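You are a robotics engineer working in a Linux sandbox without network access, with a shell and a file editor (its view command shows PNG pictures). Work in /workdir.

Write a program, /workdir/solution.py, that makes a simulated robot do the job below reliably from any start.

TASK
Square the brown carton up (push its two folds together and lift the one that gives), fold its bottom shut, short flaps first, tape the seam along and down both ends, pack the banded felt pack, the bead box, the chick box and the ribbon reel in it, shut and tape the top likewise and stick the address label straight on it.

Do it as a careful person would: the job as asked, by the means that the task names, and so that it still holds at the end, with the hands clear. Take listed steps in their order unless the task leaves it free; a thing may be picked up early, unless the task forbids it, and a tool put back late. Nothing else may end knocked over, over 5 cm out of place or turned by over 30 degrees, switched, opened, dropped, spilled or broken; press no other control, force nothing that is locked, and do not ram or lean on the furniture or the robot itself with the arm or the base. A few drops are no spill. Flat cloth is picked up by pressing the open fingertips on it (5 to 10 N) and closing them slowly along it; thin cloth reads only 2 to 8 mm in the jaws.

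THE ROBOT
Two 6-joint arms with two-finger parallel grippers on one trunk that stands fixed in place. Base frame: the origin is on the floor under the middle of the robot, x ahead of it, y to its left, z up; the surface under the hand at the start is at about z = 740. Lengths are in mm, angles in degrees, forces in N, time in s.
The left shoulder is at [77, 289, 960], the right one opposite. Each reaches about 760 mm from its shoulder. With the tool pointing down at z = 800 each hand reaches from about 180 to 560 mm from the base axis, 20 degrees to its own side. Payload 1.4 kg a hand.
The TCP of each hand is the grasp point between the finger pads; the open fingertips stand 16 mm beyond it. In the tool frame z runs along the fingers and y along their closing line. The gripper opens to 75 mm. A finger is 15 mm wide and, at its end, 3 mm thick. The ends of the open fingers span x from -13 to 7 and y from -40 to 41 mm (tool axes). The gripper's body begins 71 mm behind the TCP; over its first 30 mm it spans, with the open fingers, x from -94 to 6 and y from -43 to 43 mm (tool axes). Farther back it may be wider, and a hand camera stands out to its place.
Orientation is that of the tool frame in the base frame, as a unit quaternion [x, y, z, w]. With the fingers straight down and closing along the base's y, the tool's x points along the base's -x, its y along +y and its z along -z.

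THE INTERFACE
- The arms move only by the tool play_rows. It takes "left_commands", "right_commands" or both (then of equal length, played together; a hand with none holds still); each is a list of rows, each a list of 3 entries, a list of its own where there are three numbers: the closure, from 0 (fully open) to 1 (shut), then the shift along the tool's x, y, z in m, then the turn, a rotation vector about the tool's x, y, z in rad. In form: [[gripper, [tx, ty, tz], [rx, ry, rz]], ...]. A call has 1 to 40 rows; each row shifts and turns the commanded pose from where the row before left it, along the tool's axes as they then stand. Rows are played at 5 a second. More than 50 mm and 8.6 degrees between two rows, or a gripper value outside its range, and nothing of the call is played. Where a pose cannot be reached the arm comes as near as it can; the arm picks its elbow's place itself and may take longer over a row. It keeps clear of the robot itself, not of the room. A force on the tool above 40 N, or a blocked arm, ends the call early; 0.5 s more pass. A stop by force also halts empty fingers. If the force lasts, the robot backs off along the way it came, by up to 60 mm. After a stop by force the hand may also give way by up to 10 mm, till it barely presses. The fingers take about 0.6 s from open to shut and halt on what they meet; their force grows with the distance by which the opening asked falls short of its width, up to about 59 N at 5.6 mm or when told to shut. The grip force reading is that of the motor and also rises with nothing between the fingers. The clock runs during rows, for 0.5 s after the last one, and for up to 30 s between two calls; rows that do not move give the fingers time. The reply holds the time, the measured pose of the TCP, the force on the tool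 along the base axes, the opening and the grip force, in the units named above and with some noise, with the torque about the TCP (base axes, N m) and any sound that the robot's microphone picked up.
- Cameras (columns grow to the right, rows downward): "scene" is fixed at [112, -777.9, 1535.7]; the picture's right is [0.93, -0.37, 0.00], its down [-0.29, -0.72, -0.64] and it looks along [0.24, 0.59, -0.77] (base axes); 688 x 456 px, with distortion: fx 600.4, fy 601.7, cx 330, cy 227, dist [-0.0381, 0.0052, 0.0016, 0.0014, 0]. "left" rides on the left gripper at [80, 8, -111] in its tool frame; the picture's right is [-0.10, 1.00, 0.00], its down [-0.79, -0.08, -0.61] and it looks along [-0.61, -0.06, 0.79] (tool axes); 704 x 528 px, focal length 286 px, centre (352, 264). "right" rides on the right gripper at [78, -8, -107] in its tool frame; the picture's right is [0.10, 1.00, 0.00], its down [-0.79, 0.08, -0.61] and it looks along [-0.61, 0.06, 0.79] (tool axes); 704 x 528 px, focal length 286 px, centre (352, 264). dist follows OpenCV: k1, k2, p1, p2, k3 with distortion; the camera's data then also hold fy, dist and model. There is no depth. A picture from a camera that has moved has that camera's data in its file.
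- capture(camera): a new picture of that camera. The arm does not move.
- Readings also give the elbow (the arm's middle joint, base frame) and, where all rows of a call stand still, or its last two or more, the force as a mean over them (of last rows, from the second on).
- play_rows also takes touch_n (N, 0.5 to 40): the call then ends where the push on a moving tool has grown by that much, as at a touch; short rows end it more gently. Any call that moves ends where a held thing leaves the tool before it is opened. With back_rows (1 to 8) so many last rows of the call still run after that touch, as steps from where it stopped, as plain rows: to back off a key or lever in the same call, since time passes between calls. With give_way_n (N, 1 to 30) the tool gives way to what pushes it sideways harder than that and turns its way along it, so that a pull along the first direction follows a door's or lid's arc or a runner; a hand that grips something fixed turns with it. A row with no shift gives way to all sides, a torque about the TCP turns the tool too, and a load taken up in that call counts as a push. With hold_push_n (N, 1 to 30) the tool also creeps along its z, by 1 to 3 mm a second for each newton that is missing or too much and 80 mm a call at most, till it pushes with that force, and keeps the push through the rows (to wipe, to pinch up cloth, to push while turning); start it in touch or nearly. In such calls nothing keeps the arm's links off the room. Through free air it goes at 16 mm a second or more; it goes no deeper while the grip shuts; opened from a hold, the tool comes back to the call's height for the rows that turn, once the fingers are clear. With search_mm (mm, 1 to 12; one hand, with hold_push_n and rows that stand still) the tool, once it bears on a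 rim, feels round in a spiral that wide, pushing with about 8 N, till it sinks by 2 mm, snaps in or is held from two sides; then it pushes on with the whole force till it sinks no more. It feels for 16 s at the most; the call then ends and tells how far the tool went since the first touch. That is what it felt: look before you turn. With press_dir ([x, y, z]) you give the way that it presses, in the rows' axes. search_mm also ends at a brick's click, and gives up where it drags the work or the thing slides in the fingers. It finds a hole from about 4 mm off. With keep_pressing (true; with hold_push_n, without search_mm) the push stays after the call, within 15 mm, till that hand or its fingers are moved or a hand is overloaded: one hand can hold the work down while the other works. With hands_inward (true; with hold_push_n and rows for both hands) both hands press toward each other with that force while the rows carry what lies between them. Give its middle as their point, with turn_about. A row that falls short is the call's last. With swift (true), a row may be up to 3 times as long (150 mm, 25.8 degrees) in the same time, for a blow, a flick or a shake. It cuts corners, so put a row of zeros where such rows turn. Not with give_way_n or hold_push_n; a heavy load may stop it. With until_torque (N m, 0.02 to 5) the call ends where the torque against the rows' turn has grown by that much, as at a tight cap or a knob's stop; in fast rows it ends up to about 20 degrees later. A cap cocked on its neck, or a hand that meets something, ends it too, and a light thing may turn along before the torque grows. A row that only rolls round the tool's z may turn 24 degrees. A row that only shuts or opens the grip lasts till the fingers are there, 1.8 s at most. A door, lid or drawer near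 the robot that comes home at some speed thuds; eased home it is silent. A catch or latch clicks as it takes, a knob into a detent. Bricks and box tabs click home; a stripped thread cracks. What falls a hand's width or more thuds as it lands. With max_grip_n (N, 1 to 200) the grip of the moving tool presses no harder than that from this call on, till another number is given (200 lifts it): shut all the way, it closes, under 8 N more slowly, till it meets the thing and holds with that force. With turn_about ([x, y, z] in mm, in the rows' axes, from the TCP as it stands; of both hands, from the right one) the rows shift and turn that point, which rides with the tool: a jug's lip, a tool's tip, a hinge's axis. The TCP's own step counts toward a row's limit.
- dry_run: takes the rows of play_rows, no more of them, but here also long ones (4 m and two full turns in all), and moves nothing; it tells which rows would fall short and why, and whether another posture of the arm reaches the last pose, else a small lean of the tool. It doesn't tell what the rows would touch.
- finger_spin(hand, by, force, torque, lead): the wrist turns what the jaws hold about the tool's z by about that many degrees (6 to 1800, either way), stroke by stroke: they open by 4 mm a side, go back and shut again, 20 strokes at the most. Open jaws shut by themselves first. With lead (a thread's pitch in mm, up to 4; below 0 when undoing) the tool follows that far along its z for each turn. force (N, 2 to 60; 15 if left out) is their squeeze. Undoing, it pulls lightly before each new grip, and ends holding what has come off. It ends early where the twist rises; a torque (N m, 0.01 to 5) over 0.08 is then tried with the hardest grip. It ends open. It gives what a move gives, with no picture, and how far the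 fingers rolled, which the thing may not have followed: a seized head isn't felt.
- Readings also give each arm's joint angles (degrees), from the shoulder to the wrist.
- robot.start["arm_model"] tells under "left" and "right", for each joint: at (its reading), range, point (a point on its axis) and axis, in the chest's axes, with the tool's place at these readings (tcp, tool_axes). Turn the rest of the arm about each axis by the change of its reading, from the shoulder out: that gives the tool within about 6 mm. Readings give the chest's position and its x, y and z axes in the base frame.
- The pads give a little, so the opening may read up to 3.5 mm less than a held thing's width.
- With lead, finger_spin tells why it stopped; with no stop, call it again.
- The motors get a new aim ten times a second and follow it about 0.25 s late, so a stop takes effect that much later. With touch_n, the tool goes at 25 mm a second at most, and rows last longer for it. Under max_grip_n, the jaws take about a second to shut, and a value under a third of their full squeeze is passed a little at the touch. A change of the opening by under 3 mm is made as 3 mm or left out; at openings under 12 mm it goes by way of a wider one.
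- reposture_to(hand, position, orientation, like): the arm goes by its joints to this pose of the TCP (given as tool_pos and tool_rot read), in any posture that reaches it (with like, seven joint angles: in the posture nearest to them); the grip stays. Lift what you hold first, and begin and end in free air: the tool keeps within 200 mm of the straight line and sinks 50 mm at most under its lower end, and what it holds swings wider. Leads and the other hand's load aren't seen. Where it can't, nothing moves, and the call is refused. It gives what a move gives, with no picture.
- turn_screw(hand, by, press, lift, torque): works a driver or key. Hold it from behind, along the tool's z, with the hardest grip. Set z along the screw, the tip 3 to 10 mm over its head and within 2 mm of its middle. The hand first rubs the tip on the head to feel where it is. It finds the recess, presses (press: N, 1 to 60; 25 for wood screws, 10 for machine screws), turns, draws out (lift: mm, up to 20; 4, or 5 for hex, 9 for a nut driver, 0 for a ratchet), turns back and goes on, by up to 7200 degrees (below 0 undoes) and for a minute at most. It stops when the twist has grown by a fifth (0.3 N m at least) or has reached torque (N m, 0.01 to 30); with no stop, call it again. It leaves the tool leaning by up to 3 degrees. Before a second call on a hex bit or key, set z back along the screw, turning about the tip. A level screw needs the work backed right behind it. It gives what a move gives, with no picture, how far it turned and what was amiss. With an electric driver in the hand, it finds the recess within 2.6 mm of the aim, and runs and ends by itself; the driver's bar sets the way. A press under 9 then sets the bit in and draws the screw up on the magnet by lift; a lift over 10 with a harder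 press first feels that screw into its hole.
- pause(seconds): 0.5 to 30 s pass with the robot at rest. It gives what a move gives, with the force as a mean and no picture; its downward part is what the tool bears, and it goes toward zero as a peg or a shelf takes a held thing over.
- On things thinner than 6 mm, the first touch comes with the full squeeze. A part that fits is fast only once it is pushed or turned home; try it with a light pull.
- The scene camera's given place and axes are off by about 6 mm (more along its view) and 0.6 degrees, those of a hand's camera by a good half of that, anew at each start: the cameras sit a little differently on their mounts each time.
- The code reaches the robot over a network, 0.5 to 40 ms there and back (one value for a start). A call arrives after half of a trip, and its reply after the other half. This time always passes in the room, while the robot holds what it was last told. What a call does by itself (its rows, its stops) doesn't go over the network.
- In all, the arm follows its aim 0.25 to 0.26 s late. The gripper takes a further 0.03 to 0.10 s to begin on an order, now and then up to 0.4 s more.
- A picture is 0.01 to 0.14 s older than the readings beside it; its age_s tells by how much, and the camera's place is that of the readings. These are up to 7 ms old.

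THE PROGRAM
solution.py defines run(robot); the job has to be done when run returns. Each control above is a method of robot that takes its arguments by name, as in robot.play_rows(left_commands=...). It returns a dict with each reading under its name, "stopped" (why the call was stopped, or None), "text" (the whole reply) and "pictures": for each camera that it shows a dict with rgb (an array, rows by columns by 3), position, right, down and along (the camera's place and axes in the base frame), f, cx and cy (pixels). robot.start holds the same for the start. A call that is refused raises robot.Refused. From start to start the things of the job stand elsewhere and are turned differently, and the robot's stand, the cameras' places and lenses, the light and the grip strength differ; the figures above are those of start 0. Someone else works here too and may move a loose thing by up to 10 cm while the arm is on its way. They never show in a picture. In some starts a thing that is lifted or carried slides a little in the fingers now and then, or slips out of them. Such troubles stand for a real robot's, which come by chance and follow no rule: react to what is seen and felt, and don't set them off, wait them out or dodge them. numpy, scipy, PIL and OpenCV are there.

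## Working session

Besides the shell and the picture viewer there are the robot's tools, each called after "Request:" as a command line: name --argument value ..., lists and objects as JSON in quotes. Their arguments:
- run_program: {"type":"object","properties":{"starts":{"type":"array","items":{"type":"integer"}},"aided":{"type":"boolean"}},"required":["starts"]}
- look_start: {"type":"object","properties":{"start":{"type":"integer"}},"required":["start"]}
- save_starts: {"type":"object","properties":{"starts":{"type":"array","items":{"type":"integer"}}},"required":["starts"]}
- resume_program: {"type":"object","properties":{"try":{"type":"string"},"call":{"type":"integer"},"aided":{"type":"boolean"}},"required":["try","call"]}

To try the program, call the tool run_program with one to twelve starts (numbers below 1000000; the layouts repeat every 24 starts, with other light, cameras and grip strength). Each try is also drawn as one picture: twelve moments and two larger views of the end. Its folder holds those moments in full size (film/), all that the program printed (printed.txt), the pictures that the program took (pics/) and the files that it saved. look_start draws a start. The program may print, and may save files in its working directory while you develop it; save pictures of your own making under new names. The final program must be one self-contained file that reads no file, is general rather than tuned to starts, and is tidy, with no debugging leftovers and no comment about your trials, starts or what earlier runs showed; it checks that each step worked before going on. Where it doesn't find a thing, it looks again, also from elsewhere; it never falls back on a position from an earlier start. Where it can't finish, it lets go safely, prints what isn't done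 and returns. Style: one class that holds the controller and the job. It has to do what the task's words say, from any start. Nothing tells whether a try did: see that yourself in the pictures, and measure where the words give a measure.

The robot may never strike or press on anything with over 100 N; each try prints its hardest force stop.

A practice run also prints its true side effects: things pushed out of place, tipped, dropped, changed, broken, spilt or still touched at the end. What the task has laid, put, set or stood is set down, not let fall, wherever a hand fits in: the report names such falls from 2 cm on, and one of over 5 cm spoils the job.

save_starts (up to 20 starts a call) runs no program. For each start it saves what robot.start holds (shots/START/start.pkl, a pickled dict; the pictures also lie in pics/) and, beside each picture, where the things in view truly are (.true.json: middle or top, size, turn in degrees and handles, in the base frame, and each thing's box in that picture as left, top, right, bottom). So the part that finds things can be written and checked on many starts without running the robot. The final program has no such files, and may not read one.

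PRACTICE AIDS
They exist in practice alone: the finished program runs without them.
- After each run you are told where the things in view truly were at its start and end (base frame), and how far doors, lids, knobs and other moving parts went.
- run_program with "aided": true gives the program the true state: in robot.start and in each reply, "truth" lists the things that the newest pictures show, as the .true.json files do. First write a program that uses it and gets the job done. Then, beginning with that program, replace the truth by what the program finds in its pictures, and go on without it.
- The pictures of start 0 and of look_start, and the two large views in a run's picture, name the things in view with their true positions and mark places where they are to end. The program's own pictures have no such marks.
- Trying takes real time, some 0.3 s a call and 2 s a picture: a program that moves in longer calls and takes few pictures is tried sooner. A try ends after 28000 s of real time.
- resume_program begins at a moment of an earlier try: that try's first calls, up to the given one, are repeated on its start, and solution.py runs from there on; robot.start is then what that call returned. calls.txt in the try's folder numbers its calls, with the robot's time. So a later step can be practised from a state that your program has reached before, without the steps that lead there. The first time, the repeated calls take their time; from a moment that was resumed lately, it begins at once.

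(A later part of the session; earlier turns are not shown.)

```bash
cd /workdir; cut -c1-170 runs/103*/log.txt
```

```text
165 380.9    fit carton 2 x1 0.98 [413 -129 -0 -1 90 90 49 46 -1 1 1 -1] d [-1 -2 -0]
169 392.0    fit carton 2 x1 0.97 [452 -86 4 -0 90 90 51 47 -2 -2 1 -4] d [2 4 4]
169 392.0 BOX [446 -87 864] az145  bbf:48 btf:1 fbf:46 lbf:95 rbf:90 rw:87
172 397.2    fit carton 2 x1 0.93 [453 -92 -1 5 90 90 47 46 -1 -2 6 -1] d [1 -5 -1]
176 408.4    fit carton 2 x1 0.86 [424 -128 9 -0 90 90 50 19 0 -2 0 -1] d [24 2 9]
176 408.4    fit carton 2 x8 0.97 [424 -127 9 1 90 90 51 48 -2 -3 1 -2] d [24 3 9]
176 408.4 BOX [415 -126 864] az161  bbf:48 fbf:46 lbf:95 rbf:90 rw:87
179 416.7    fit carton 2 x1 0.99 [422 -129 1 1 90 90 50 46 -2 -2 0 -1] d [-2 -3 1]
183 426.3    fit carton 2 x1 0.98 [432 -109 3 1 90 90 50 46 -1 -3 1 -1] d [2 1 3]
183 426.3 BOX [425 -107 864] az157  bbf:48 fbf:46 lbf:95 rbf:90 rw:87
```

```bash
cd /workdir && cat > solution.py <<'E'
import sys; sys.path.insert(0,'/workdir')
from x3 import *
@guarded
def run(robot):
    g=Dev(robot,None,at=(101,484,13))
    g.shift(A(460,-85),-5); g.shift(A(440,-110),0)
    go(g,18); inspect(g)
E
./fk.sh 5
```

```text
559 1082.3 == step 18 tape the top cpu 4
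568 1096.0 == step 19 put the tape gun back cpu 1
595 1169.3 label seen [-1.0 -27.0 0.0]
595 1169.3 == step 20 stick the label on cpu 2
596 1172.2 == step 21 take the hands away cpu 0
```

Request:
resume_program --try "101_start13" --call 484 --aided true

```text
start 13: the program ran to its end; ended at 1288 s after 177 calls; force stops 0; side effects: none; picture: runs/104_start13/film.png
truly, at the start (base frame, mm): brown carton middle [383.0, -105.0, 742.0], turned -90.0 degrees; banded felt pack middle [249.0, 94.0, 753.0], turned 108.0 degrees; brown carton inside top [341.0, -105.0, 818.0], turned -90.0 degrees; bead box middle [350.0, 100.0, 754.0], turned -49.0 degrees; chick box middle [423.0, 76.0, 757.0], turned -90.0 degrees; ribbon reel middle [273.0, 259.0, 752.0], turned -118.0 degrees; address label middle [538.0, 155.0, 815.0], turned -90.0 degrees; brown carton back wall middle [383.0, -255.0, 751.0], turned to 178.0 degrees (shut 90.0, open 0.0); brown carton back bottom flap middle [297.0, -255.0, 751.0], turned to 0.0 degrees (shut 90.0, open 0.0); brown carton front bottom flap middle [297.0, -105.0, 742.0], turned to 0.0 degrees (shut 90.0, open 0.0); brown carton left wall middle [383.0, -70.0, 748.0], turned to 2.0 degrees (shut 90.0, open 0.0); brown carton left bottom flap middle [301.0, -70.0, 748.0], turned to 0.0 degrees (shut 90.0, open 0.0); brown carton right wall middle [383.0, -290.0, 744.0], turned to 2.0 degrees (shut 90.0, open 0.0); brown carton right bottom flap middle [301.0, -290.0, 744.0], turned to -0.0 degrees (shut 90.0, open 0.0); brown carton back top flap middle [469.0, -255.0, 751.0], turned to 0.0 degrees (shut 90.0, open 0.0); brown carton front top flap middle [469.0, -105.0, 742.0], turned to 0.0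 degrees (shut 90.0, open 0.0)
truly, at the end (base frame, mm): brown carton middle [398.0, -168.0, 790.0], turned 136.0 degrees; address label middle [447.0, -139.0, 840.0], turned -134.0 degrees; brown carton front top flap middle [424.0, -141.0, 838.0], turned to 90.2 degrees (shut 90.0, open 0.0); brown carton right top flap middle [398.0, -64.0, 834.0], turned to 89.9 degrees (shut 90.0, open 0.0); brown carton back top flap middle [480.0, -87.0, 838.0], turned to 90.1 degrees (shut 90.0, open 0.0); brown carton left top flap middle [506.0, -164.0, 834.0], turned to 89.9 degrees (shut 90.0, open 0.0); brown carton right wall middle [372.0, -37.0, 790.0], turned to 91.4 degrees (shut 90.0, open 0.0); brown carton back wall middle [507.0, -60.0, 790.0], turned to 88.6 degrees (shut 90.0, open 0.0); brown carton left wall middle [533.0, -191.0, 790.0], turned to 91.4 degrees (shut 90.0, open 0.0); red tape gun middle [416.0, -525.0, 769.0], turned 5.0 degrees; label feeder middle [564.0, 155.0, 777.0], turned -90.0 degrees; leaflet middle [777.0, -220.0, 873.0], turned -90.0 degrees
truly, parts that move: brown carton back wall turns from 90 (shut) to 0 (open) degrees: 178 at the start, 45 to 178 on the way, 88.6 at the end; brown carton back bottom flap turns from 90 (shut) to 0 (open) degrees: 0 at the start, -19.1 to 90.3 on the way, 90 at the end; brown carton front bottom flap turns from 90 (shut) to 0 (open) degrees: 0 at the start, -3 to 90.4 on the way, 90 at the end; brown carton left wall turns from 90 (shut) to 0 (open) degrees: 2 at the start, 2 to 135 on the way, 91.4 at the end; brown carton left bottom flap turns from 90 (shut) to 0 (open) degrees: 0 at the start, 0 to 149.7 on the way, 89.7 at the end; brown carton right wall turns from 90 (shut) to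 0 (open) degrees: 2 at the start, 2 to 135 on the way, 91.4 at the end; brown carton right bottom flap turns from 90 (shut) to 0 (open) degrees: -0 at the start, -0 to 147.9 on the way, 89.7 at the end; brown carton back top flap turns from 90 (shut) to 0 (open) degrees: 0 at the start, -0.4 to 90.3 on the way, 90.1 at the end
```

```bash
cd /workdir; cut -c1-170 runs/104*/log.txt
```

```text
488 944.4    fit carton 2 x1 0.99 [432 -105 1 1 90 90 43 47 90 90 90 90] d [2 -0 1]
493 963.0    fit carton 2 x1 0.95 [459 -83 -4 1 90 90 53 55 90 90 90 90] d [-1 2 -4]
493 963.0 BOX [458 -94 790] az134  bbf:90 btf:49 ftf:50 ltf:88 rbf:90 rtf:89 rw:91
496 967.7    fit carton 2 x1 0.98 [461 -85 -0 1 90 90 49 51 90 90 90 90] d [3 -2 -0]
500 978.2    fit carton 2 x1 0.95 [448 -102 -4 1 90 90 53 58 90 90 90 90] d [8 8 -4]
500 978.2 BOX [446 -111 790] az129  bbf:90 btf:51 ftf:52 ltf:88 rbf:90 rtf:89 rw:91
503 981.3    fit carton 2 x1 0.98 [450 -103 -0 1 90 90 51 53 90 90 90 90] d [2 -1 -0]
507 991.8    fit carton 2 x1 0.95 [448 -98 -5 0 90 90 54 58 90 90 90 90] d [3 2 -5]
507 991.8 BOX [447 -108 790] az136  bbf:90 btf:52 ftf:52 ltf:88 rbf:90 rtf:89 rw:91
510 999.0    fit gun 1 x1 0.98 [575 -524 29] d [0 -1 0]
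517 1005.5 gun iou 0.979 area 43110 43036 shift [-0.6 0.4] true [-9 -6 -2]
519 1009.4    fit carton 1 x1 0.96 [449 -98 0 0 90 90 51 53 90 90 90 90] d [0 0 0]
  !! 524 stopped in row 15 (right hand): the held thing left the tool; the commanded pose is now the measured one {}
Trouble while trying to tape the top: the gun has slipped out of the fingers.
529 1031.3    fit gun 2 x1 -0.01 [575 -524 29] d [0 0 0]
529 1031.3    fit gun 2 x1 0.69 [660 -271 96] d [-4 1 4]
532 1033.1    fit gun 2 x1 -0.01 [575 -524 29] d [0 0 0]
532 1033.1    fit gun 2 x1 0.81 [651 -266 99] d [7 -2 -1]
536 1041.6    fit carton 2 x1 0.90 [453 -103 -0 1 90 90 90 90 90 90 90 90] d [4 -5 -0]
536 1041.6    fit carton 2 x1 0.92 [452 -102 0 0 90 90 55 58 90 90 90 90] d [4 -5 0]
536 1041.6 BOX [452 -113 790] az136  bbf:90 btf:52 ftf:53 ltf:88 rbf:90 rtf:89 rw:91
539 1047.8    fit gun 1 x1 0.69 [645 -264 106] d [-6 2 7]
539 1047.8    fit gun 1 x1 0.70 [649 -264 102] d [-2 2 3]
547 1062.1    fit gun 1 x1 0.56 [580 -523 28] d [3 -3 -2]
547 1062.1    fit gun 1 x1 0.64 [588 -538 27] d [11 -19 -4]
549 1064.1    fit gun 1 x1 0.95 [591 -535 26] d [2 4 -1]
556 1070.6 gun iou 0.976 area 43200 42798 shift [-1.8 -0.5] true [0 -1 -2]
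558 1074.2    fit carton 1 x1 0.95 [453 -103 0 0 90 90 52 54 90 90 90 90] d [0 -0 0]
566 1091.0 gun iou 0.907 area 43200 41819 shift [-8.0 -0.7] true [5 5 7]
  !! 570  {'heard': 'snap, rip'}
  !! 585  {'heard': 'rip, rip'}
  !! 587  {'heard': 'rip, rip'}
  !! 600  {'heard': 'rip, snap, rip'}
  !! 602  {'heard': 'snap'}
613 1177.4    fit carton 2 x1 0.96 [451 -104 -0 1 90 90 90 90 90 90 90 90] d [-2 -1 -0]
613 1177.4 BOX [452 -113 790] az136  bbf:90 btf:90 ftf:90 ltf:90 rbf:90 rtf:90 rw:91
613 1177.4 == step 18 tape the top cpu 11
616 1183.7    fit gun 1 x1 0.94 [580 -519 30] d [3 1 -0]
624 1193.1    fit gun 1 x1 0.94 [570 -550 5] d [2 -1 -0]
624 1193.1 == step 19 put the tape gun back cpu 1
627 1198.7    fit feeder 1 x1 0.90 [566 165 -90] d [1 -0 -1]
635 1211.5    fit carton 1 x1 0.99 [452 -103 0 0 90 90 90 90 90 90 90 90] d [1 1 0]
653 1270.6    fit carton 2 x1 0.96 [453 -104 0 0 90 90 90 90 90 90 90 90] d [2 -1 0]
653 1270.6 BOX [452 -114 790] az136  btf:90 fbf:90 ftf:90 ltf:90 rbf:90 rtf:90 rw:91
653 1270.6 label seen [14.0 -24.0 0.0]
653 1270.6 label true [13 -22 50] yaw -90 [840.0, 840.0] True
653 1270.6 == step 20 stick the label on cpu 2
654 1273.9 == step 21 take the hands away cpu 0
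```

```bash
cd /workdir && for d in runs/101_start* runs/104*; do echo $d $(stat -c %y $(ls -tr $d/state/*.pk | head -1) | cut -c12-19) $(stat -c %y $d/log.txt | cut -c12-19); done; nproc; python3 -c "
import cv2; i=cv2.imread('runs/104_start13/i.png'); print(i.shape); cv2.imwrite('v/s.png',cv2.resize(i,None,fx=.62,fy=.62,interpolation=cv2.INTER_AREA))"
```

```text
runs/101_start1 01:57:59 02:03:03
runs/101_start13 01:57:58 02:18:28
runs/101_start16 01:57:59 02:04:32
runs/101_start3 01:57:58 02:23:11
runs/104_start13 03:00:58 03:07:21
2
(528, 2112, 3)
```

View /workdir/v/s.png

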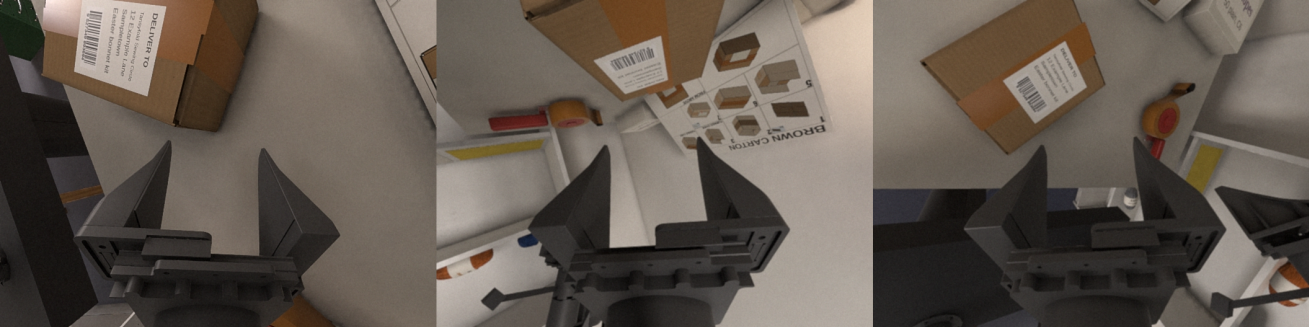

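```bash
cd /workdir && cp drv_all.py solution.py
cat > rs.sh <<'E'
#!/bin/bash
# rs.sh RUN : short report
for d in /workdir/runs/$1_start*; do echo "--- ${d##*_}: $(grep '== step' $d/log.txt | tail -1 | cut -c1-50)"
grep -E 'survey|Trouble|FAIL|!!|label true|askew|False' $d/log.txt | grep -vE "heard': '[a-z, ]*'}" | sed -E 's/; the commanded.*//; s/Trouble while trying to //; s/(survey).*/\1&/; s/survey(survey.*)/\1/' | awk '/survey/{gsub(/ \[[^]]*\]/,"")}1' | cut -c1-190 | uniq -c | sed 's/^ *1 //' | head -${2:-14}; done
E
chmod +x rs.sh; ./fk.sh 2
```

```text
483 784.0 == step 20 stick the label on cpu 2
484 786.9 == step 21 take the hands away cpu 0
```

Request:
run_program --starts '[15,17,18,19,20,21,22,23]' --aided true

```text
start 15: the program ran to its end; ended at 557 s after 433 calls; force stops 0; side effects: none; picture: runs/105_start15/film.png
truly, at the start (base frame, mm): brown carton middle [504.0, -326.0, 742.0], turned -101.0 degrees; banded felt pack middle [522.0, 56.0, 753.0], turned 160.0 degrees; brown carton inside top [463.0, -317.0, 818.0], turned -101.0 degrees; bead box middle [429.0, -54.0, 754.0], turned 8.0 degrees; chick box middle [573.0, -135.0, 757.0], turned 174.0 degrees; ribbon reel middle [362.0, 141.0, 752.0], turned 72.0 degrees; address label middle [652.0, 41.0, 815.0], turned -103.0 degrees; brown carton left bottom flap middle [430.0, -275.0, 748.0], turned to 0.0 degrees (shut 90.0, open 0.0); brown carton front bottom flap middle [419.0, -308.0, 742.0], turned to 0.0 degrees (shut 90.0, open 0.0); brown carton back bottom flap middle [390.0, -455.0, 751.0], turned to 0.0 degrees (shut 90.0, open 0.0); brown carton left wall middle [511.0, -291.0, 748.0], turned to 2.0 degrees (shut 90.0, open 0.0); brown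 carton back wall middle [474.0, -472.0, 751.0], turned to 178.0 degrees (shut 90.0, open 0.0); brown carton left top flap middle [592.0, -307.0, 748.0], turned to 0.0 degrees (shut 90.0, open 0.0); brown carton front top flap middle [589.0, -343.0, 742.0], turned to 0.0 degrees (shut 90.0, open 0.0); brown carton back top flap middle [559.0, -490.0, 751.0], turned to 0.0 degrees (shut 90.0, open 0.0)
truly, at the end (base frame, mm): brown carton middle [504.0, -326.0, 742.0], turned -101.0 degrees; banded felt pack middle [522.0, 56.0, 753.0], turned 160.0 degrees; brown carton inside top [463.0, -317.0, 818.0], turned -101.0 degrees; bead box middle [429.0, -54.0, 754.0], turned 8.0 degrees; chick box middle [560.0, -130.0, 757.0], turned -154.0 degrees; ribbon reel middle [362.0, 141.0, 752.0], turned 72.0 degrees; address label middle [652.0, 41.0, 815.0], turned -103.0 degrees; brown carton left bottom flap middle [430.0, -275.0, 748.0], turned to 0.0 degrees (shut 90.0, open 0.0); brown carton back bottom flap middle [390.0, -455.0, 751.0], turned to 0.0 degrees (shut 90.0, open 0.0); brown carton back wall middle [474.0, -472.0, 751.0], turned to 178.0 degrees (shut 90.0, open 0.0); brown carton front bottom flap middle [419.0, -308.0, 742.0], turned to 0.0 degrees (shut 90.0, open 0.0); brown carton left wall middle [511.0, -291.0, 748.0], turned to 2.0 degrees (shut 90.0, open 0.0); brown carton back top flap middle [559.0, -490.0, 751.0], turned to 0.0 degrees (shut 90.0, open 0.0); brown carton front top flap middle [589.0, -343.0, 742.0], turned to 0.0 degrees (shut 90.0, open 0.0); brown carton left top flap middle [592.0, -307.0, 748.0], turned to 0.0 degrees (shut 90.0, open 0.0); red tape gun middle [461.0, -702.0, 769.0], turned 8.0 degrees
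truly, parts that move: brown carton left bottom flap turns from 90 (shut) to 0 (open) degrees: 0 at the start, 0 to 0 on the way, 0 at the end; brown carton front bottom flap turns from 90 (shut) to 0 (open) degrees: 0 at the start, 0 to 0 on the way, 0 at the end; brown carton back bottom flap turns from 90 (shut) to 0 (open) degrees: 0 at the start, 0 to 0 on the way, 0 at the end; brown carton left wall turns from 90 (shut) to 0 (open) degrees: 2 at the start, 2 to 2 on the way, 2 at the end; brown carton back wall turns from 90 (shut) to 0 (open) degrees: 178 at the start, 178 to 178 on the way, 178 at the end; brown carton left top flap turns from 90 (shut) to 0 (open) degrees: 0 at the start, 0 to 0 on the way, 0 at the end; brown carton front top flap turns from 90 (shut) to 0 (open) degrees: 0 at the start, 0 to 0 on the way, 0 at the end; brown carton back top flap turns from 90 (shut) to 0 (open) degrees: 0 at the start, 0 to 0 on the way, 0 at the end

start 17: the program ran to its end; ended at 1059 s after 553 calls; force stops 0; side effects: none; picture: runs/105_start17/film.png
truly, at the start (base frame, mm): banded felt pack middle [432.0, 65.0, 753.0], turned 89.0 degrees; brown carton inside top [511.0, -180.0, 818.0], turned -141.0 degrees; bead box middle [324.0, 1.0, 754.0], turned -38.0 degrees; chick box middle [607.0, 26.0, 757.0], turned 177.0 degrees; ribbon reel middle [384.0, 195.0, 752.0], turned 126.0 degrees; address label middle [590.0, 160.0, 815.0], turned -64.0 degrees; brown carton back bottom flap middle [367.0, -241.0, 751.0], turned to 0.0 degrees (shut 90.0, open 0.0); brown carton right bottom flap middle [342.0, -266.0, 744.0], turned to -0.0 degrees (shut 90.0, open 0.0); brown carton back wall middle [422.0, -307.0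, 751.0], turned to 178.0 degrees (shut 90.0, open 0.0); brown carton right wall middle [394.0, -330.0, 744.0], turned to 2.0 degrees (shut 90.0, open 0.0); brown carton front bottom flap middle [483.0, -146.0, 742.0], turned to 0.0 degrees (shut 90.0, open 0.0); brown carton left bottom flap middle [513.0, -127.0, 748.0], turned to 0.0 degrees (shut 90.0, open 0.0); label feeder middle [613.0, 172.0, 777.0], turned -64.0 degrees; brown carton back top flap middle [476.0, -374.0, 751.0], turned to 0.0 degrees (shut 90.0, open 0.0); brown carton right top flap middle [447.0, -394.0, 744.0], turned to -0.0 degrees (shut 90.0, open 0.0); brown carton left wall middle [565.0, -190.0, 748.0], turned to 2.0 degrees (shut 90.0, open 0.0)
truly, at the end (base frame, mm): brown carton middle [380.0, -174.0, 790.0], turned 144.0 degrees; address label middle [405.0, -133.0, 840.0], turned -126.0 degrees; brown carton front top flap middle [403.0, -143.0, 838.0], turned to 90.2 degrees (shut 90.0, open 0.0); brown carton left top flap middle [485.0, -155.0, 834.0], turned to 89.9 degrees (shut 90.0, open 0.0); red tape gun middle [498.0, -595.0, 769.0], turned 29.0 degrees; brown carton left wall middle [516.0, -177.0, 790.0], turned to 90.0 degrees (shut 90.0, open 0.0); brown carton right top flap middle [366.0, -68.0, 834.0], turned to 90.1 degrees (shut 90.0, open 0.0); brown carton back top flap middle [449.0, -80.0, 838.0], turned to 90.1 degrees (shut 90.0, open 0.0); brown carton right wall middle [335.0, -45.0, 790.0], turned to 90.0 degrees (shut 90.0, open 0.0)
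truly, parts that move: brown carton back bottom flap turns from 90 (shut) to 0 (open) degrees: 0 at the start, -18.3 to 90.3 on the way, 89.9 at the end; brown carton right bottom flap turns from 90 (shut) to 0 (open) degrees: -0 at the start, -0 to 146.9 on the way, 89.7 at the end; brown carton back wall turns from 90 (shut) to 0 (open) degrees: 178 at the start, 45 to 178 on the way, 90 at the end; brown carton right wall turns from 90 (shut) to 0 (open) degrees: 2 at the start, 2 to 135 on the way, 90 at the end; brown carton front bottom flap turns from 90 (shut) to 0 (open) degrees: 0 at the start, -2.8 to 90.3 on the way, 90 at the end; brown carton left bottom flap turns from 90 (shut) to 0 (open) degrees: 0 at the start, 0 to 149.1 on the way, 89.7 at the end; brown carton back top flap turns from 90 (shut) to 0 (open) degrees: 0 at the start, 0 to 90.3 on the way, 90.1 at the end; brown carton right top flap turns from 90 (shut) to 0 (open) degrees: -0 at the start, -0.1 to 148.6 on the way, 90.1 at the end

start 18: the program ran to its end; ended at 806 s after 418 calls; force stops 0; side effects: none; picture: runs/105_start18/film.png
truly, at the start (base frame, mm): brown carton middle [377.0, -207.0, 742.0], turned -84.0 degrees; banded felt pack middle [361.0, 54.0, 753.0], turned -86.0 degrees; brown carton inside top [335.0, -211.0, 818.0], turned -84.0 degrees; bead box middle [220.0, 243.0, 754.0], turned 93.0 degrees; chick box middle [263.0, 48.0, 757.0], turned 44.0 degrees; ribbon reel middle [311.0, 202.0, 752.0], turned 116.0 degrees; address label middle [516.0, 98.0, 815.0], turned -104.0 degrees; brown carton left bottom flap middle [291.0, -180.0, 748.0], turned to 0.0 degrees (shut 90.0, open 0.0); brown carton front bottom flap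 middle [291.0, -216.0, 742.0], turned to 0.0 degrees (shut 90.0, open 0.0); brown carton left wall middle [373.0, -172.0, 748.0], turned to 2.0 degrees (shut 90.0, open 0.0); brown carton left top flap middle [455.0, -164.0, 748.0], turned to 0.0 degrees (shut 90.0, open 0.0); brown carton front top flap middle [462.0, -199.0, 742.0], turned to 0.0 degrees (shut 90.0, open 0.0); brown carton back bottom flap middle [305.0, -365.0, 751.0], turned to 0.0 degrees (shut 90.0, open 0.0); brown carton back wall middle [391.0, -356.0, 751.0], turned to 178.0 degrees (shut 90.0, open 0.0); brown carton right bottom flap middle [313.0, -399.0, 744.0], turned to -0.0 degrees (shut 90.0, open 0.0); label feeder middle [541.0, 91.0, 777.0], turned -104.0 degrees
truly, at the end (base frame, mm): brown carton middle [399.0, -350.0, 790.0], turned 168.0 degrees; banded felt pack middle [423.0, -242.0, 760.0], turned 169.0 degrees; brown carton inside top [415.0, -275.0, 748.0], turned 168.0 degrees; bead box middle [201.0, 165.0, 754.0], turned 101.0 degrees; chick box middle [263.0, 48.0, 757.0], turned 44.0 degrees; ribbon reel middle [313.0, 202.0, 752.0], turned 117.0 degrees; address label middle [516.0, 98.0, 815.0], turned -104.0 degrees; brown carton back top flap middle [426.0, -199.0, 876.0], turned to 0.2 degrees (shut 90.0, open 0.0); brown carton front top flap middle [399.0, -349.0, 876.0], turned to 0.8 degrees (shut 90.0, open 0.0); brown carton right top flap middle [303.0, -251.0, 872.0], turned to 0.1 degrees (shut 90.0, open 0.0); brown carton left top flap middle [521.0, -297.0, 872.0], turned to 1.3 degrees (shut 90.0, open 0.0); brown carton back wall middle [426.0, -198.0, 790.0], turned to 91.9 degrees (shut 90.0, open 0.0); brown carton right wall middle [303.0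, -251.0, 790.0], turned to 88.1 degrees (shut 90.0, open 0.0); brown carton back bottom flap middle [418.0, -236.0, 742.0], turned to 90.1 degrees (shut 90.0, open 0.0); brown carton left wall middle [522.0, -297.0, 790.0], turned to 88.1 degrees (shut 90.0, open 0.0); brown carton right bottom flap middle [340.0, -258.0, 746.0], turned to 89.9 degrees (shut 90.0, open 0.0)
truly, parts that move: brown carton left bottom flap turns from 90 (shut) to 0 (open) degrees: 0 at the start, 0 to 146.3 on the way, 89.9 at the end; brown carton front bottom flap turns from 90 (shut) to 0 (open) degrees: 0 at the start, -0.8 to 90.3 on the way, 90.2 at the end; brown carton left wall turns from 90 (shut) to 0 (open) degrees: 2 at the start, 2 to 135 on the way, 88.1 at the end; brown carton left top flap turns from 90 (shut) to 0 (open) degrees: 0 at the start, -12.9 to 2.3 on the way, 1.3 at the end; brown carton front top flap turns from 90 (shut) to 0 (open) degrees: 0 at the start, -1.1 to 1.8 on the way, 0.8 at the end; brown carton back bottom flap turns from 90 (shut) to 0 (open) degrees: 0 at the start, -19 to 90.3 on the way, 90.1 at the end; brown carton back wall turns from 90 (shut) to 0 (open) degrees: 178 at the start, 45 to 178 on the way, 91.9 at the end; brown carton right bottom flap turns from 90 (shut) to 0 (open) degrees: -0 at the start, -0 to 146.4 on the way, 89.9 at the end

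start 19: the program ran to its end; ended at 628 s after 306 calls; force stops 0; side effects: none; picture: runs/105_start19/film.png
truly, at the start (base frame, mm): brown carton middle [503.0, -85.0, 742.0], turned -94.0 degrees; banded felt pack middle [486.0, 285.0, 753.0], turned -82.0 degrees; brown carton inside top [461.0, -82.0, 818.0], turned -94.0 degrees; bead box middle [377.0, 92.0, 754.0], turned 120.0 degrees; chick box middle [356.0, 211.0, 757.0], turned 140.0 degrees; ribbon reel middle [369.0, 346.0, 752.0], turned 164.0 degrees; address label middle [669.0, 175.0, 815.0], turned -98.0 degrees; brown carton front bottom flap middle [417.0, -79.0, 742.0], turned to 0.0 degrees (shut 90.0, open 0.0); brown carton left bottom flap middle [423.0, -45.0, 748.0], turned to 0.0 degrees (shut 90.0, open 0.0); brown carton back bottom flap middle [408.0, -229.0, 751.0], turned to 0.0 degrees (shut 90.0, open 0.0); brown carton left wall middle [505.0, -50.0, 748.0], turned to 2.0 degrees (shut 90.0, open 0.0); brown carton back wall middle [494.0, -234.0, 751.0], turned to 178.0 degrees (shut 90.0, open 0.0); brown carton left top flap middle [588.0, -55.0, 748.0], turned to 0.0 degrees (shut 90.0, open 0.0); brown carton front top flap middle [589.0, -90.0, 742.0], turned to 0.0 degrees (shut 90.0, open 0.0); brown carton back top flap middle [580.0, -240.0, 751.0], turned to 0.0 degrees (shut 90.0, open 0.0)
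truly, at the end (base frame, mm): brown carton middle [358.0, -145.0, 864.0], turned -35.0 degrees; banded felt pack middle [486.0, 285.0, 753.0], turned -82.0 degrees; bead box middle [453.0, 124.0, 754.0], turned -151.0 degrees; chick box middle [356.0, 211.0, 757.0], turned 140.0 degrees; ribbon reel middle [369.0, 346.0, 752.0], turned 164.0 degrees; address label middle [669.0, 175.0, 815.0], turned -98.0 degrees; brown carton back bottom flap middle [434.0, -48.0, 935.0], turned to 53.1 degrees (shut 90.0, open 0.0); brown carton front bottom flap middle [375.0, -120.0, 935.0], turned to 53.3 degrees (shut 90.0, open 0.0); brown carton left bottom flap middle [344.0, -43.0, 909.0], turned to 89.0 degrees (shut 90.0, open 0.0); brown carton back wall middle [452.0, -23.0, 864.0], turned to 92.6 degrees (shut 90.0, open 0.0); brown carton right bottom flap middle [466.0, -126.0, 909.0], turned to 89.3 degrees (shut 90.0, open 0.0); brown carton left wall middle [314.0, -19.0, 864.0], turned to 87.4 degrees (shut 90.0, open 0.0); brown carton right wall middle [496.0, -149.0, 864.0], turned to 87.4 degrees (shut 90.0, open 0.0); brown carton back top flap middle [452.0, -24.0, 778.0], turned to 0.6 degrees (shut 90.0, open 0.0); brown carton left top flap middle [314.0, -19.0, 782.0], turned to -0.0 degrees (shut 90.0, open 0.0); brown carton front top flap middle [358.0, -144.0, 778.0], turned to 0.9 degrees (shut 90.0, open 0.0)
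truly, parts that move: brown carton front bottom flap turns from 90 (shut) to 0 (open) degrees: 0 at the start, -1.7 to 90.3 on the way, 53.3 at the end; brown carton left bottom flap turns from 90 (shut) to 0 (open) degrees: 0 at the start, 0 to 150.9 on the way, 89 at the end; brown carton back bottom flap turns from 90 (shut) to 0 (open) degrees: 0 at the start, -17.2 to 90.2 on the way, 53.1 at the end; brown carton left wall turns from 90 (shut) to 0 (open) degrees: 2 at the start, 2 to 135 on the way, 87.4 at the end; brown carton back wall turns from 90 (shut) to 0 (open) degrees: 178 at the start, 45 to 178 on the way, 92.6 at the end; brown carton left top flap turns from 90 (shut) to 0 (open) degrees: 0 at the start, 0 to 0 on the way, -0 at the end; brown carton front top flap turns from 90 (shut) to 0 (open) degrees: 0 at the start, 0 to 2.3 on the way, 0.9 at the end; brown carton back top flap turns from 90 (shut) to 0 (open) degrees: 0 at the start, -0.6 to 1.1 on the way, 0.6 at the end

start 20: the program ran to its end; ended at 586 s after 286 calls; force stops 0; side effects: none; picture: runs/105_start20/film.png
truly, at the start (base frame, mm): banded felt pack middle [460.0, 125.0, 753.0], turned 93.0 degrees; brown carton inside top [392.0, -276.0, 818.0], turned -91.0 degrees; bead box middle [552.0, -117.0, 754.0], turned 131.0 degrees; chick box middle [316.0, 45.0, 757.0], turned -170.0 degrees; ribbon reel middle [279.0, 151.0, 752.0], turned -70.0 degrees; address label middle [588.0, 55.0, 815.0], turned -90.0 degrees; brown carton left bottom flap middle [352.0, -240.0, 748.0], turned to 0.0 degrees (shut 90.0, open 0.0); brown carton front bottom flap middle [348.0, -275.0, 742.0], turned to 0.0 degrees (shut 90.0, open 0.0);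 brown carton left wall middle [435.0, -241.0, 748.0], turned to 2.0 degrees (shut 90.0, open 0.0); brown carton back bottom flap middle [346.0, -425.0, 751.0], turned to 0.0 degrees (shut 90.0, open 0.0); brown carton left top flap middle [517.0, -242.0, 748.0], turned to 0.0 degrees (shut 90.0, open 0.0); brown carton front top flap middle [520.0, -278.0, 742.0], turned to 0.0 degrees (shut 90.0, open 0.0); brown carton back wall middle [432.0, -426.0, 751.0], turned to 178.0 degrees (shut 90.0, open 0.0); brown carton back top flap middle [519.0, -427.0, 751.0], turned to 0.0 degrees (shut 90.0, open 0.0)
truly, at the end (base frame, mm): brown carton middle [399.0, -131.0, 864.0], turned -41.0 degrees; banded felt pack middle [460.0, 125.0, 753.0], turned 93.0 degrees; brown carton inside top [449.0, -73.0, 906.0], turned -41.0 degrees; bead box middle [377.0, 129.0, 754.0], turned -60.0 degrees; chick box middle [299.0, 59.0, 757.0], turned -90.0 degrees; ribbon reel middle [279.0, 151.0, 752.0], turned -70.0 degrees; address label middle [588.0, 55.0, 815.0], turned -90.0 degrees; brown carton back bottom flap middle [487.0, -39.0, 939.0], turned to 44.9 degrees (shut 90.0, open 0.0); brown carton left bottom flap middle [395.0, -28.0, 909.0], turned to 89.5 degrees (shut 90.0, open 0.0); brown carton front bottom flap middle [403.0, -126.0, 950.0], turned to 10.5 degrees (shut 90.0, open 0.0); brown carton left wall middle [367.0, -2.0, 864.0], turned to 87.4 degrees (shut 90.0, open 0.0); brown carton back wall middle [504.0, -19.0, 864.0], turned to 92.6 degrees (shut 90.0, open 0.0); brown carton right bottom flap middle [508.0, -122.0, 909.0], turned to 89.5 degrees (shut 90.0, open 0.0); brown carton right wall middle [536.0, -148.0, 864.0], turned to 87.4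 degrees (shut 90.0, open 0.0); brown carton left top flap middle [366.0, -1.0, 782.0], turned to -1.2 degrees (shut 90.0, open 0.0); brown carton front top flap middle [399.0, -131.0, 778.0], turned to -0.1 degrees (shut 90.0, open 0.0)
truly, parts that move: brown carton left bottom flap turns from 90 (shut) to 0 (open) degrees: 0 at the start, 0 to 148.3 on the way, 89.5 at the end; brown carton front bottom flap turns from 90 (shut) to 0 (open) degrees: 0 at the start, -2 to 28.7 on the way, 10.5 at the end; brown carton left wall turns from 90 (shut) to 0 (open) degrees: 2 at the start, 2 to 135 on the way, 87.4 at the end; brown carton back bottom flap turns from 90 (shut) to 0 (open) degrees: 0 at the start, -18.6 to 78.6 on the way, 44.9 at the end; brown carton left top flap turns from 90 (shut) to 0 (open) degrees: 0 at the start, -1.7 to 0 on the way, -1.2 at the end; brown carton front top flap turns from 90 (shut) to 0 (open) degrees: 0 at the start, -1.4 to 2.2 on the way, -0.1 at the end; brown carton back wall turns from 90 (shut) to 0 (open) degrees: 178 at the start, 45 to 178 on the way, 92.6 at the end; brown carton back top flap turns from 90 (shut) to 0 (open) degrees: 0 at the start, 0 to 5.1 on the way, 1.9 at the end

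start 21: the program ran to its end; ended at 1587 s after 820 calls; force stops 0; side effects: none; picture: runs/105_start21/film.png
truly, at the start (base frame, mm): brown carton middle [395.0, -184.0, 742.0], turned -85.0 degrees; banded felt pack middle [284.0, 87.0, 753.0], turned -11.0 degrees; brown carton inside top [353.0, -188.0, 818.0], turned -85.0 degrees; bead box middle [418.0, 108.0, 754.0], turned -162.0 degrees; chick box middle [385.0, -16.0, 757.0], turned -13.0 degrees; ribbon reel middle [392.0, 219.0, 752.0], turned -72.0 degrees; address label middle [540.0, 106.0, 815.0], turned -83.0 degrees; brown carton left bottom flap middle [310.0, -156.0, 748.0], turned to 0.0 degrees (shut 90.0, open 0.0); brown carton front bottom flap middle [309.0, -192.0, 742.0], turned to 0.0 degrees (shut 90.0, open 0.0); brown carton left wall middle [392.0, -149.0, 748.0], turned to 2.0 degrees (shut 90.0, open 0.0); brown carton back bottom flap middle [322.0, -341.0, 751.0], turned to 0.0 degrees (shut 90.0, open 0.0); brown carton back wall middle [408.0, -333.0, 751.0], turned to 178.0 degrees (shut 90.0, open 0.0); brown carton left top flap middle [474.0, -142.0, 748.0], turned to 0.0 degrees (shut 90.0, open 0.0); brown carton front top flap middle [481.0, -176.0, 742.0], turned to 0.0 degrees (shut 90.0, open 0.0); brown carton right bottom flap middle [329.0, -376.0, 744.0], turned to -0.0 degrees (shut 90.0, open 0.0); brown carton right wall middle [411.0, -368.0, 744.0], turned to 2.0 degrees (shut 90.0, open 0.0)
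truly, at the end (base frame, mm): brown carton middle [386.0, -163.0, 790.0], turned 140.0 degrees; address label middle [419.0, -124.0, 840.0], turned -129.0 degrees; red tape gun middle [391.0, -571.0, 769.0], turned -16.0 degrees; brown carton front top flap middle [410.0, -134.0, 838.0], turned to 90.2 degrees (shut 90.0, open 0.0); brown carton left top flap middle [489.0, -150.0, 834.0], turned to 89.9 degrees (shut 90.0, open 0.0); brown carton left wall middle [519.0, -174.0, 790.0], turned to 88.4 degrees (shut 90.0, open 0.0); brown carton back top flap middle [456.0, -72.0, 838.0], turned to 90.1 degrees (shut 90.0, open 0.0); brown carton right top flap middle [377.0, -55.0, 833.0], turned to 91.3 degrees (shut 90.0, open 0.0); brown carton right wall middle [347.0, -31.0, 790.0], turned to 88.4 degrees (shut 90.0, open 0.0)
truly, parts that move: brown carton left bottom flap turns from 90 (shut) to 0 (open) degrees: 0 at the start, 0 to 148.4 on the way, 89.7 at the end; brown carton front bottom flap turns from 90 (shut) to 0 (open) degrees: 0 at the start, -3.8 to 90.3 on the way, 89.9 at the end; brown carton left wall turns from 90 (shut) to 0 (open) degrees: 2 at the start, 2 to 135 on the way, 88.4 at the end; brown carton back bottom flap turns from 90 (shut) to 0 (open) degrees: 0 at the start, -17.3 to 90.3 on the way, 89.9 at the end; brown carton back wall turns from 90 (shut) to 0 (open) degrees: 178 at the start, 45 to 178 on the way, 91.6 at the end; brown carton left top flap turns from 90 (shut) to 0 (open) degrees: 0 at the start, -13.9 to 142.5 on the way, 89.9 at the end; brown carton front top flap turns from 90 (shut) to 0 (open) degrees: 0 at the start, -0.7 to 90.4 on the way, 90.2 at the end; brown carton right bottom flap turns from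 90 (shut) to 0 (open) degrees: -0 at the start, -0 to 147.1 on the way, 89.7 at the end

start 22: the program ran to its end; ended at 1136 s after 605 calls; force stops 0; side effects: none; picture: runs/105_start22/film.png
truly, at the start (base frame, mm): brown carton middle [445.0, -317.0, 742.0], turned -95.0 degrees; banded felt pack middle [603.0, -108.0, 753.0], turned -18.0 degrees; brown carton inside top [403.0, -313.0, 818.0], turned -95.0 degrees; bead box middle [342.0, -93.0, 754.0], turned 87.0 degrees; chick box middle [451.0, 205.0, 757.0], turned -143.0 degrees; ribbon reel middle [458.0, 15.0, 752.0], turned 172.0 degrees; address label middle [617.0, 71.0, 815.0], turned -91.0 degrees; brown carton left bottom flap middle [366.0, -275.0, 748.0], turned to 0.0 degrees (shut 90.0, open 0.0); brown carton front bottom flap middle [359.0, -310.0, 742.0], turned to 0.0 degrees (shut 90.0, open 0.0); brown carton left wall middle [448.0, -282.0, 748.0], turned to 2.0 degrees (shut 90.0, open 0.0); brown carton back bottom flap middle [346.0, -459.0, 751.0], turned to 0.0 degrees (shut 90.0, open 0.0); brown carton left top flap middle [530.0, -289.0, 748.0], turned to 0.0 degrees (shut 90.0, open 0.0); brown carton back wall middle [432.0, -466.0, 751.0], turned to 178.0 degrees (shut 90.0, open 0.0); brown carton front top flap middle [531.0, -324.0, 742.0], turned to 0.0 degrees (shut 90.0, open 0.0); brown carton back top flap middle [518.0, -474.0, 751.0], turned to 0.0 degrees (shut 90.0, open 0.0)
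truly, at the end (base frame, mm): brown carton middle [248.0, -35.0, 790.0], turned 125.0 degrees; address label middle [617.0, 71.0, 815.0], turned -91.0 degrees; brown carton right top flap middle [269.0, 71.0, 834.0], turned to 90.9 degrees (shut 90.0, open 0.0); brown carton back top flap middle [342.0, 34.0, 846.0], turned to 77.8 degrees (shut 90.0, open 0.0); brown carton front top flap middle [279.0, -13.0, 838.0], turned to 90.1 degrees (shut 90.0, open 0.0); brown carton right wall middle [246.0, 102.0, 790.0], turned to 88.8 degrees (shut 90.0, open 0.0); brown carton back wall middle [372.0, 55.0, 790.0], turned to 91.2 degrees (shut 90.0, open 0.0); brown carton left top flap middle [351.0, -51.0, 833.0], turned to 91.4 degrees (shut 90.0, open 0.0); brown carton back bottom flap middle [341.0, 33.0, 742.0], turned to 89.9 degrees (shut 90.0, open 0.0); label feeder middle [643.0, 71.0, 777.0], turned -91.0 degrees; red tape gun middle [449.0, -671.0, 769.0], turned 24.0 degrees
truly, parts that move: brown carton left bottom flap turns from 90 (shut) to 0 (open) degrees: 0 at the start, -0.4 to 147.2 on the way, 89.7 at the end; brown carton front bottom flap turns from 90 (shut) to 0 (open) degrees: 0 at the start, -2.2 to 90.3 on the way, 89.9 at the end; brown carton left wall turns from 90 (shut) to 0 (open) degrees: 2 at the start, 2 to 135 on the way, 88.8 at the end; brown carton back bottom flap turns from 90 (shut) to 0 (open) degrees: 0 at the start, -20.4 to 90.2 on the way, 89.9 at the end; brown carton left top flap turns from 90 (shut) to 0 (open) degrees: 0 at the start, -14.3 to 150.8 on the way, 91.4 at the end; brown carton back wall turns from 90 (shut) to 0 (open) degrees: 178 at the start, 45 to 178 on the way, 91.2 at the end; brown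 carton front top flap turns from 90 (shut) to 0 (open) degrees: 0 at the start, -2 to 90.4 on the way, 90.1 at the end; brown carton back top flap turns from 90 (shut) to 0 (open) degrees: 0 at the start, 0 to 89.6 on the way, 77.8 at the end

start 23: the program ran to its end; ended at 1199 s after 618 calls; force stops 0; side effects: none; picture: runs/105_start23/film.png
truly, at the start (base frame, mm): banded felt pack middle [398.0, 172.0, 753.0], turned -2.0 degrees; brown carton inside top [518.0, -193.0, 818.0], turned -121.0 degrees; bead box middle [387.0, -82.0, 754.0], turned -166.0 degrees; chick box middle [343.0, 15.0, 757.0], turned -161.0 degrees; ribbon reel middle [288.0, 165.0, 752.0], turned 129.0 degrees; address label middle [596.0, 69.0, 815.0], turned -65.0 degrees; brown carton back bottom flap middle [403.0, -298.0, 751.0], turned to 0.0 degrees (shut 90.0, open 0.0); brown carton right bottom flap middle [388.0, -331.0, 744.0], turned to -0.0 degrees (shut 90.0, open 0.0); brown carton front bottom flap middle [480.0, -170.0, 742.0], turned to 0.0 degrees (shut 90.0, open 0.0); brown carton back wall middle [477.0, -343.0, 751.0], turned to 178.0 degrees (shut 90.0, open 0.0); brown carton left bottom flap middle [501.0, -142.0, 748.0], turned to 0.0 degrees (shut 90.0, open 0.0); brown carton left wall middle [572.0, -184.0, 748.0], turned to 2.0 degrees (shut 90.0, open 0.0); label feeder middle [619.0, 80.0, 777.0], turned -65.0 degrees; brown carton back top flap middle [551.0, -387.0, 751.0], turned to 0.0 degrees (shut 90.0, open 0.0); brown carton front top flap middle [628.0, -259.0, 742.0], turned to 0.0 degrees (shut 90.0, open 0.0); brown carton left top flap middle [642.0, -226.0, 748.0], turned to 0.0 degrees (shut 90.0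, open 0.0)
truly, at the end (base frame, mm): brown carton middle [373.0, -165.0, 790.0], turned 142.0 degrees; address label middle [406.0, -118.0, 840.0], turned -126.0 degrees; brown carton front top flap middle [397.0, -135.0, 838.0], turned to 90.2 degrees (shut 90.0, open 0.0); brown carton left top flap middle [478.0, -150.0, 834.0], turned to 89.9 degrees (shut 90.0, open 0.0); red tape gun middle [516.0, -561.0, 769.0], turned -4.0 degrees; brown carton left wall middle [509.0, -173.0, 790.0], turned to 89.7 degrees (shut 90.0, open 0.0); brown carton back top flap middle [444.0, -74.0, 838.0], turned to 90.1 degrees (shut 90.0, open 0.0); brown carton right top flap middle [362.0, -59.0, 834.0], turned to 90.3 degrees (shut 90.0, open 0.0); brown carton right wall middle [332.0, -36.0, 790.0], turned to 89.7 degrees (shut 90.0, open 0.0)
truly, parts that move: brown carton back bottom flap turns from 90 (shut) to 0 (open) degrees: 0 at the start, -17.7 to 90.3 on the way, 89.9 at the end; brown carton right bottom flap turns from 90 (shut) to 0 (open) degrees: -0 at the start, -0 to 146 on the way, 89.7 at the end; brown carton front bottom flap turns from 90 (shut) to 0 (open) degrees: 0 at the start, -1.5 to 90.3 on the way, 89.9 at the end; brown carton back wall turns from 90 (shut) to 0 (open) degrees: 178 at the start, 45 to 178 on the way, 90.3 at the end; brown carton left bottom flap turns from 90 (shut) to 0 (open) degrees: 0 at the start, -0.7 to 148.6 on the way, 89.7 at the end; brown carton left wall turns from 90 (shut) to 0 (open) degrees: 2 at the start, 2 to 135 on the way, 89.7 at the end; brown carton back top flap turns from 90 (shut) to 0 (open) degrees: 0 at the start, 0 to 90.3 on the way, 90.1 at the end; brown carton front top flap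 turns from 90 (shut) to 0 (open) degrees: 0 at the start, -0.6 to 90.4 on the way, 90.2 at the end
```

```bash
cd /workdir; ./rs.sh 105
```

```text
--- start15:  49  83.5 == step 1 turn the tape gun to the hand 
 38  56.2 survey flat 0.98; gun 0.98; feeder 0.74; ribbon 0.93; felt 0.98; bead 0.78; chick 0.83;
move the chick box out of the way: there is no room for the chick box.
      5 square the carton up: 5 attempts to move the chick box out of the way have failed.
FAIL Trouble('5 attempts to square the carton up have failed') [('achieve', 2154)]
--- start17: 553 1058.6 == step 21 take the hands away cpu 0
 38  57.2 survey flat 0.99; gun 0.96; feeder 0.81; ribbon 0.95; felt 0.98; bead 0.81; chick 0.75;
552 1055.5 label true [-4 -30 50] yaw -90 [840.0, 841.0] True
--- start18: 368 723.6 == step 10 pack the felt pack cpu 4
 38  57.6 survey flat 0.97; gun 0.96; feeder 0.71; ribbon 0.85; felt 0.99; bead 0.89; chick 0.95;
move the felt pack out of the way: the fingers missed the felt pack.
tape the bottom: the tape broke on the seam.
  !! 378 stopped in row 5 (left hand): the held thing left the tool
pack the bead box: the bead box has slipped out of the fingers.
389 761.8 inside bead box False
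pack the bead box: the hands find no way to the bead box.
397 774.7 inside bead box False
pack the bead box: the hands find no way to the bead box.
405 787.6 inside bead box False
pack the bead box: the hands find no way to the bead box.
413 800.5 inside bead box False
pack the bead box: the hands find no way to the bead box.
FAIL Trouble('5 attempts to pack the bead box have failed') [('achieve', 2154)]
--- start19: 154 317.8 == step 6 fold the bottom's long flaps c
 38  56.5 survey flat 0.98; gun 0.97; feeder 0.90; ribbon 0.87; felt 0.89; bead 0.74; chick 0.61;
      5 tape the bottom: the tape gun has slid in the fingers.
FAIL Trouble('5 attempts to tape the bottom have failed') [('achieve', 2154)]
--- start20: 148 310.0 == step 5 crease the bottom's short flap
 38  56.8 survey flat 0.96; gun 0.98; feeder 0.85; ribbon 0.92; felt 0.98; bead 0.83; chick 0.83;
FAIL Trouble("5 attempts to fold the bottom's long flaps have failed") [('achieve', 2154)]
--- start21: 820 1587.4 == step 21 take the hands away cpu 0
 38  56.9 survey flat 0.98; gun 0.99; feeder 0.72; ribbon 0.91; felt 0.99; bead 0.79; chick 0.90;
      3 tape the bottom: the tape gun ran off the seam.
  !! 569 stopped in row 1 (right hand): the held thing left the tool
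      2 tape the top: the tape gun ran off the seam.
819 1584.3 label true [3 -25 50] yaw -89 [840.0, 841.0] True
--- start22: 450 868.4 == step 17 fold the top's long flaps cpu
 38  55.5 survey flat 0.96; gun 0.98; feeder 0.89; ribbon 0.98; felt 0.98; bead 0.91; chick 0.87;
pack the ribbon reel: the hands find no way to the ribbon reel.
354 684.7 inside ribbon reel False
tape the top: the tape broke on the seam.
tape the top: the tape gun ran off the seam.
FAIL Trouble("the carton can't be found as it should be") [('achieve', 2152), ('recover', 2136), ('locate', 156), ('locate', 1213)]
--- start23: 618 1198.7 == step 21 take the hands away cpu 0
 38  57.4 survey flat 0.97; gun 0.97; feeder 0.80; ribbon 0.95; felt 0.98; bead 0.87; chick 0.82;
  !! 230 stopped in row 34 (right hand): the held thing left the tool
tape the bottom: the gun has slipped out of the fingers.
617 1195.7 label true [-3 -19 50] yaw -88 [840.0, 841.0] True
```

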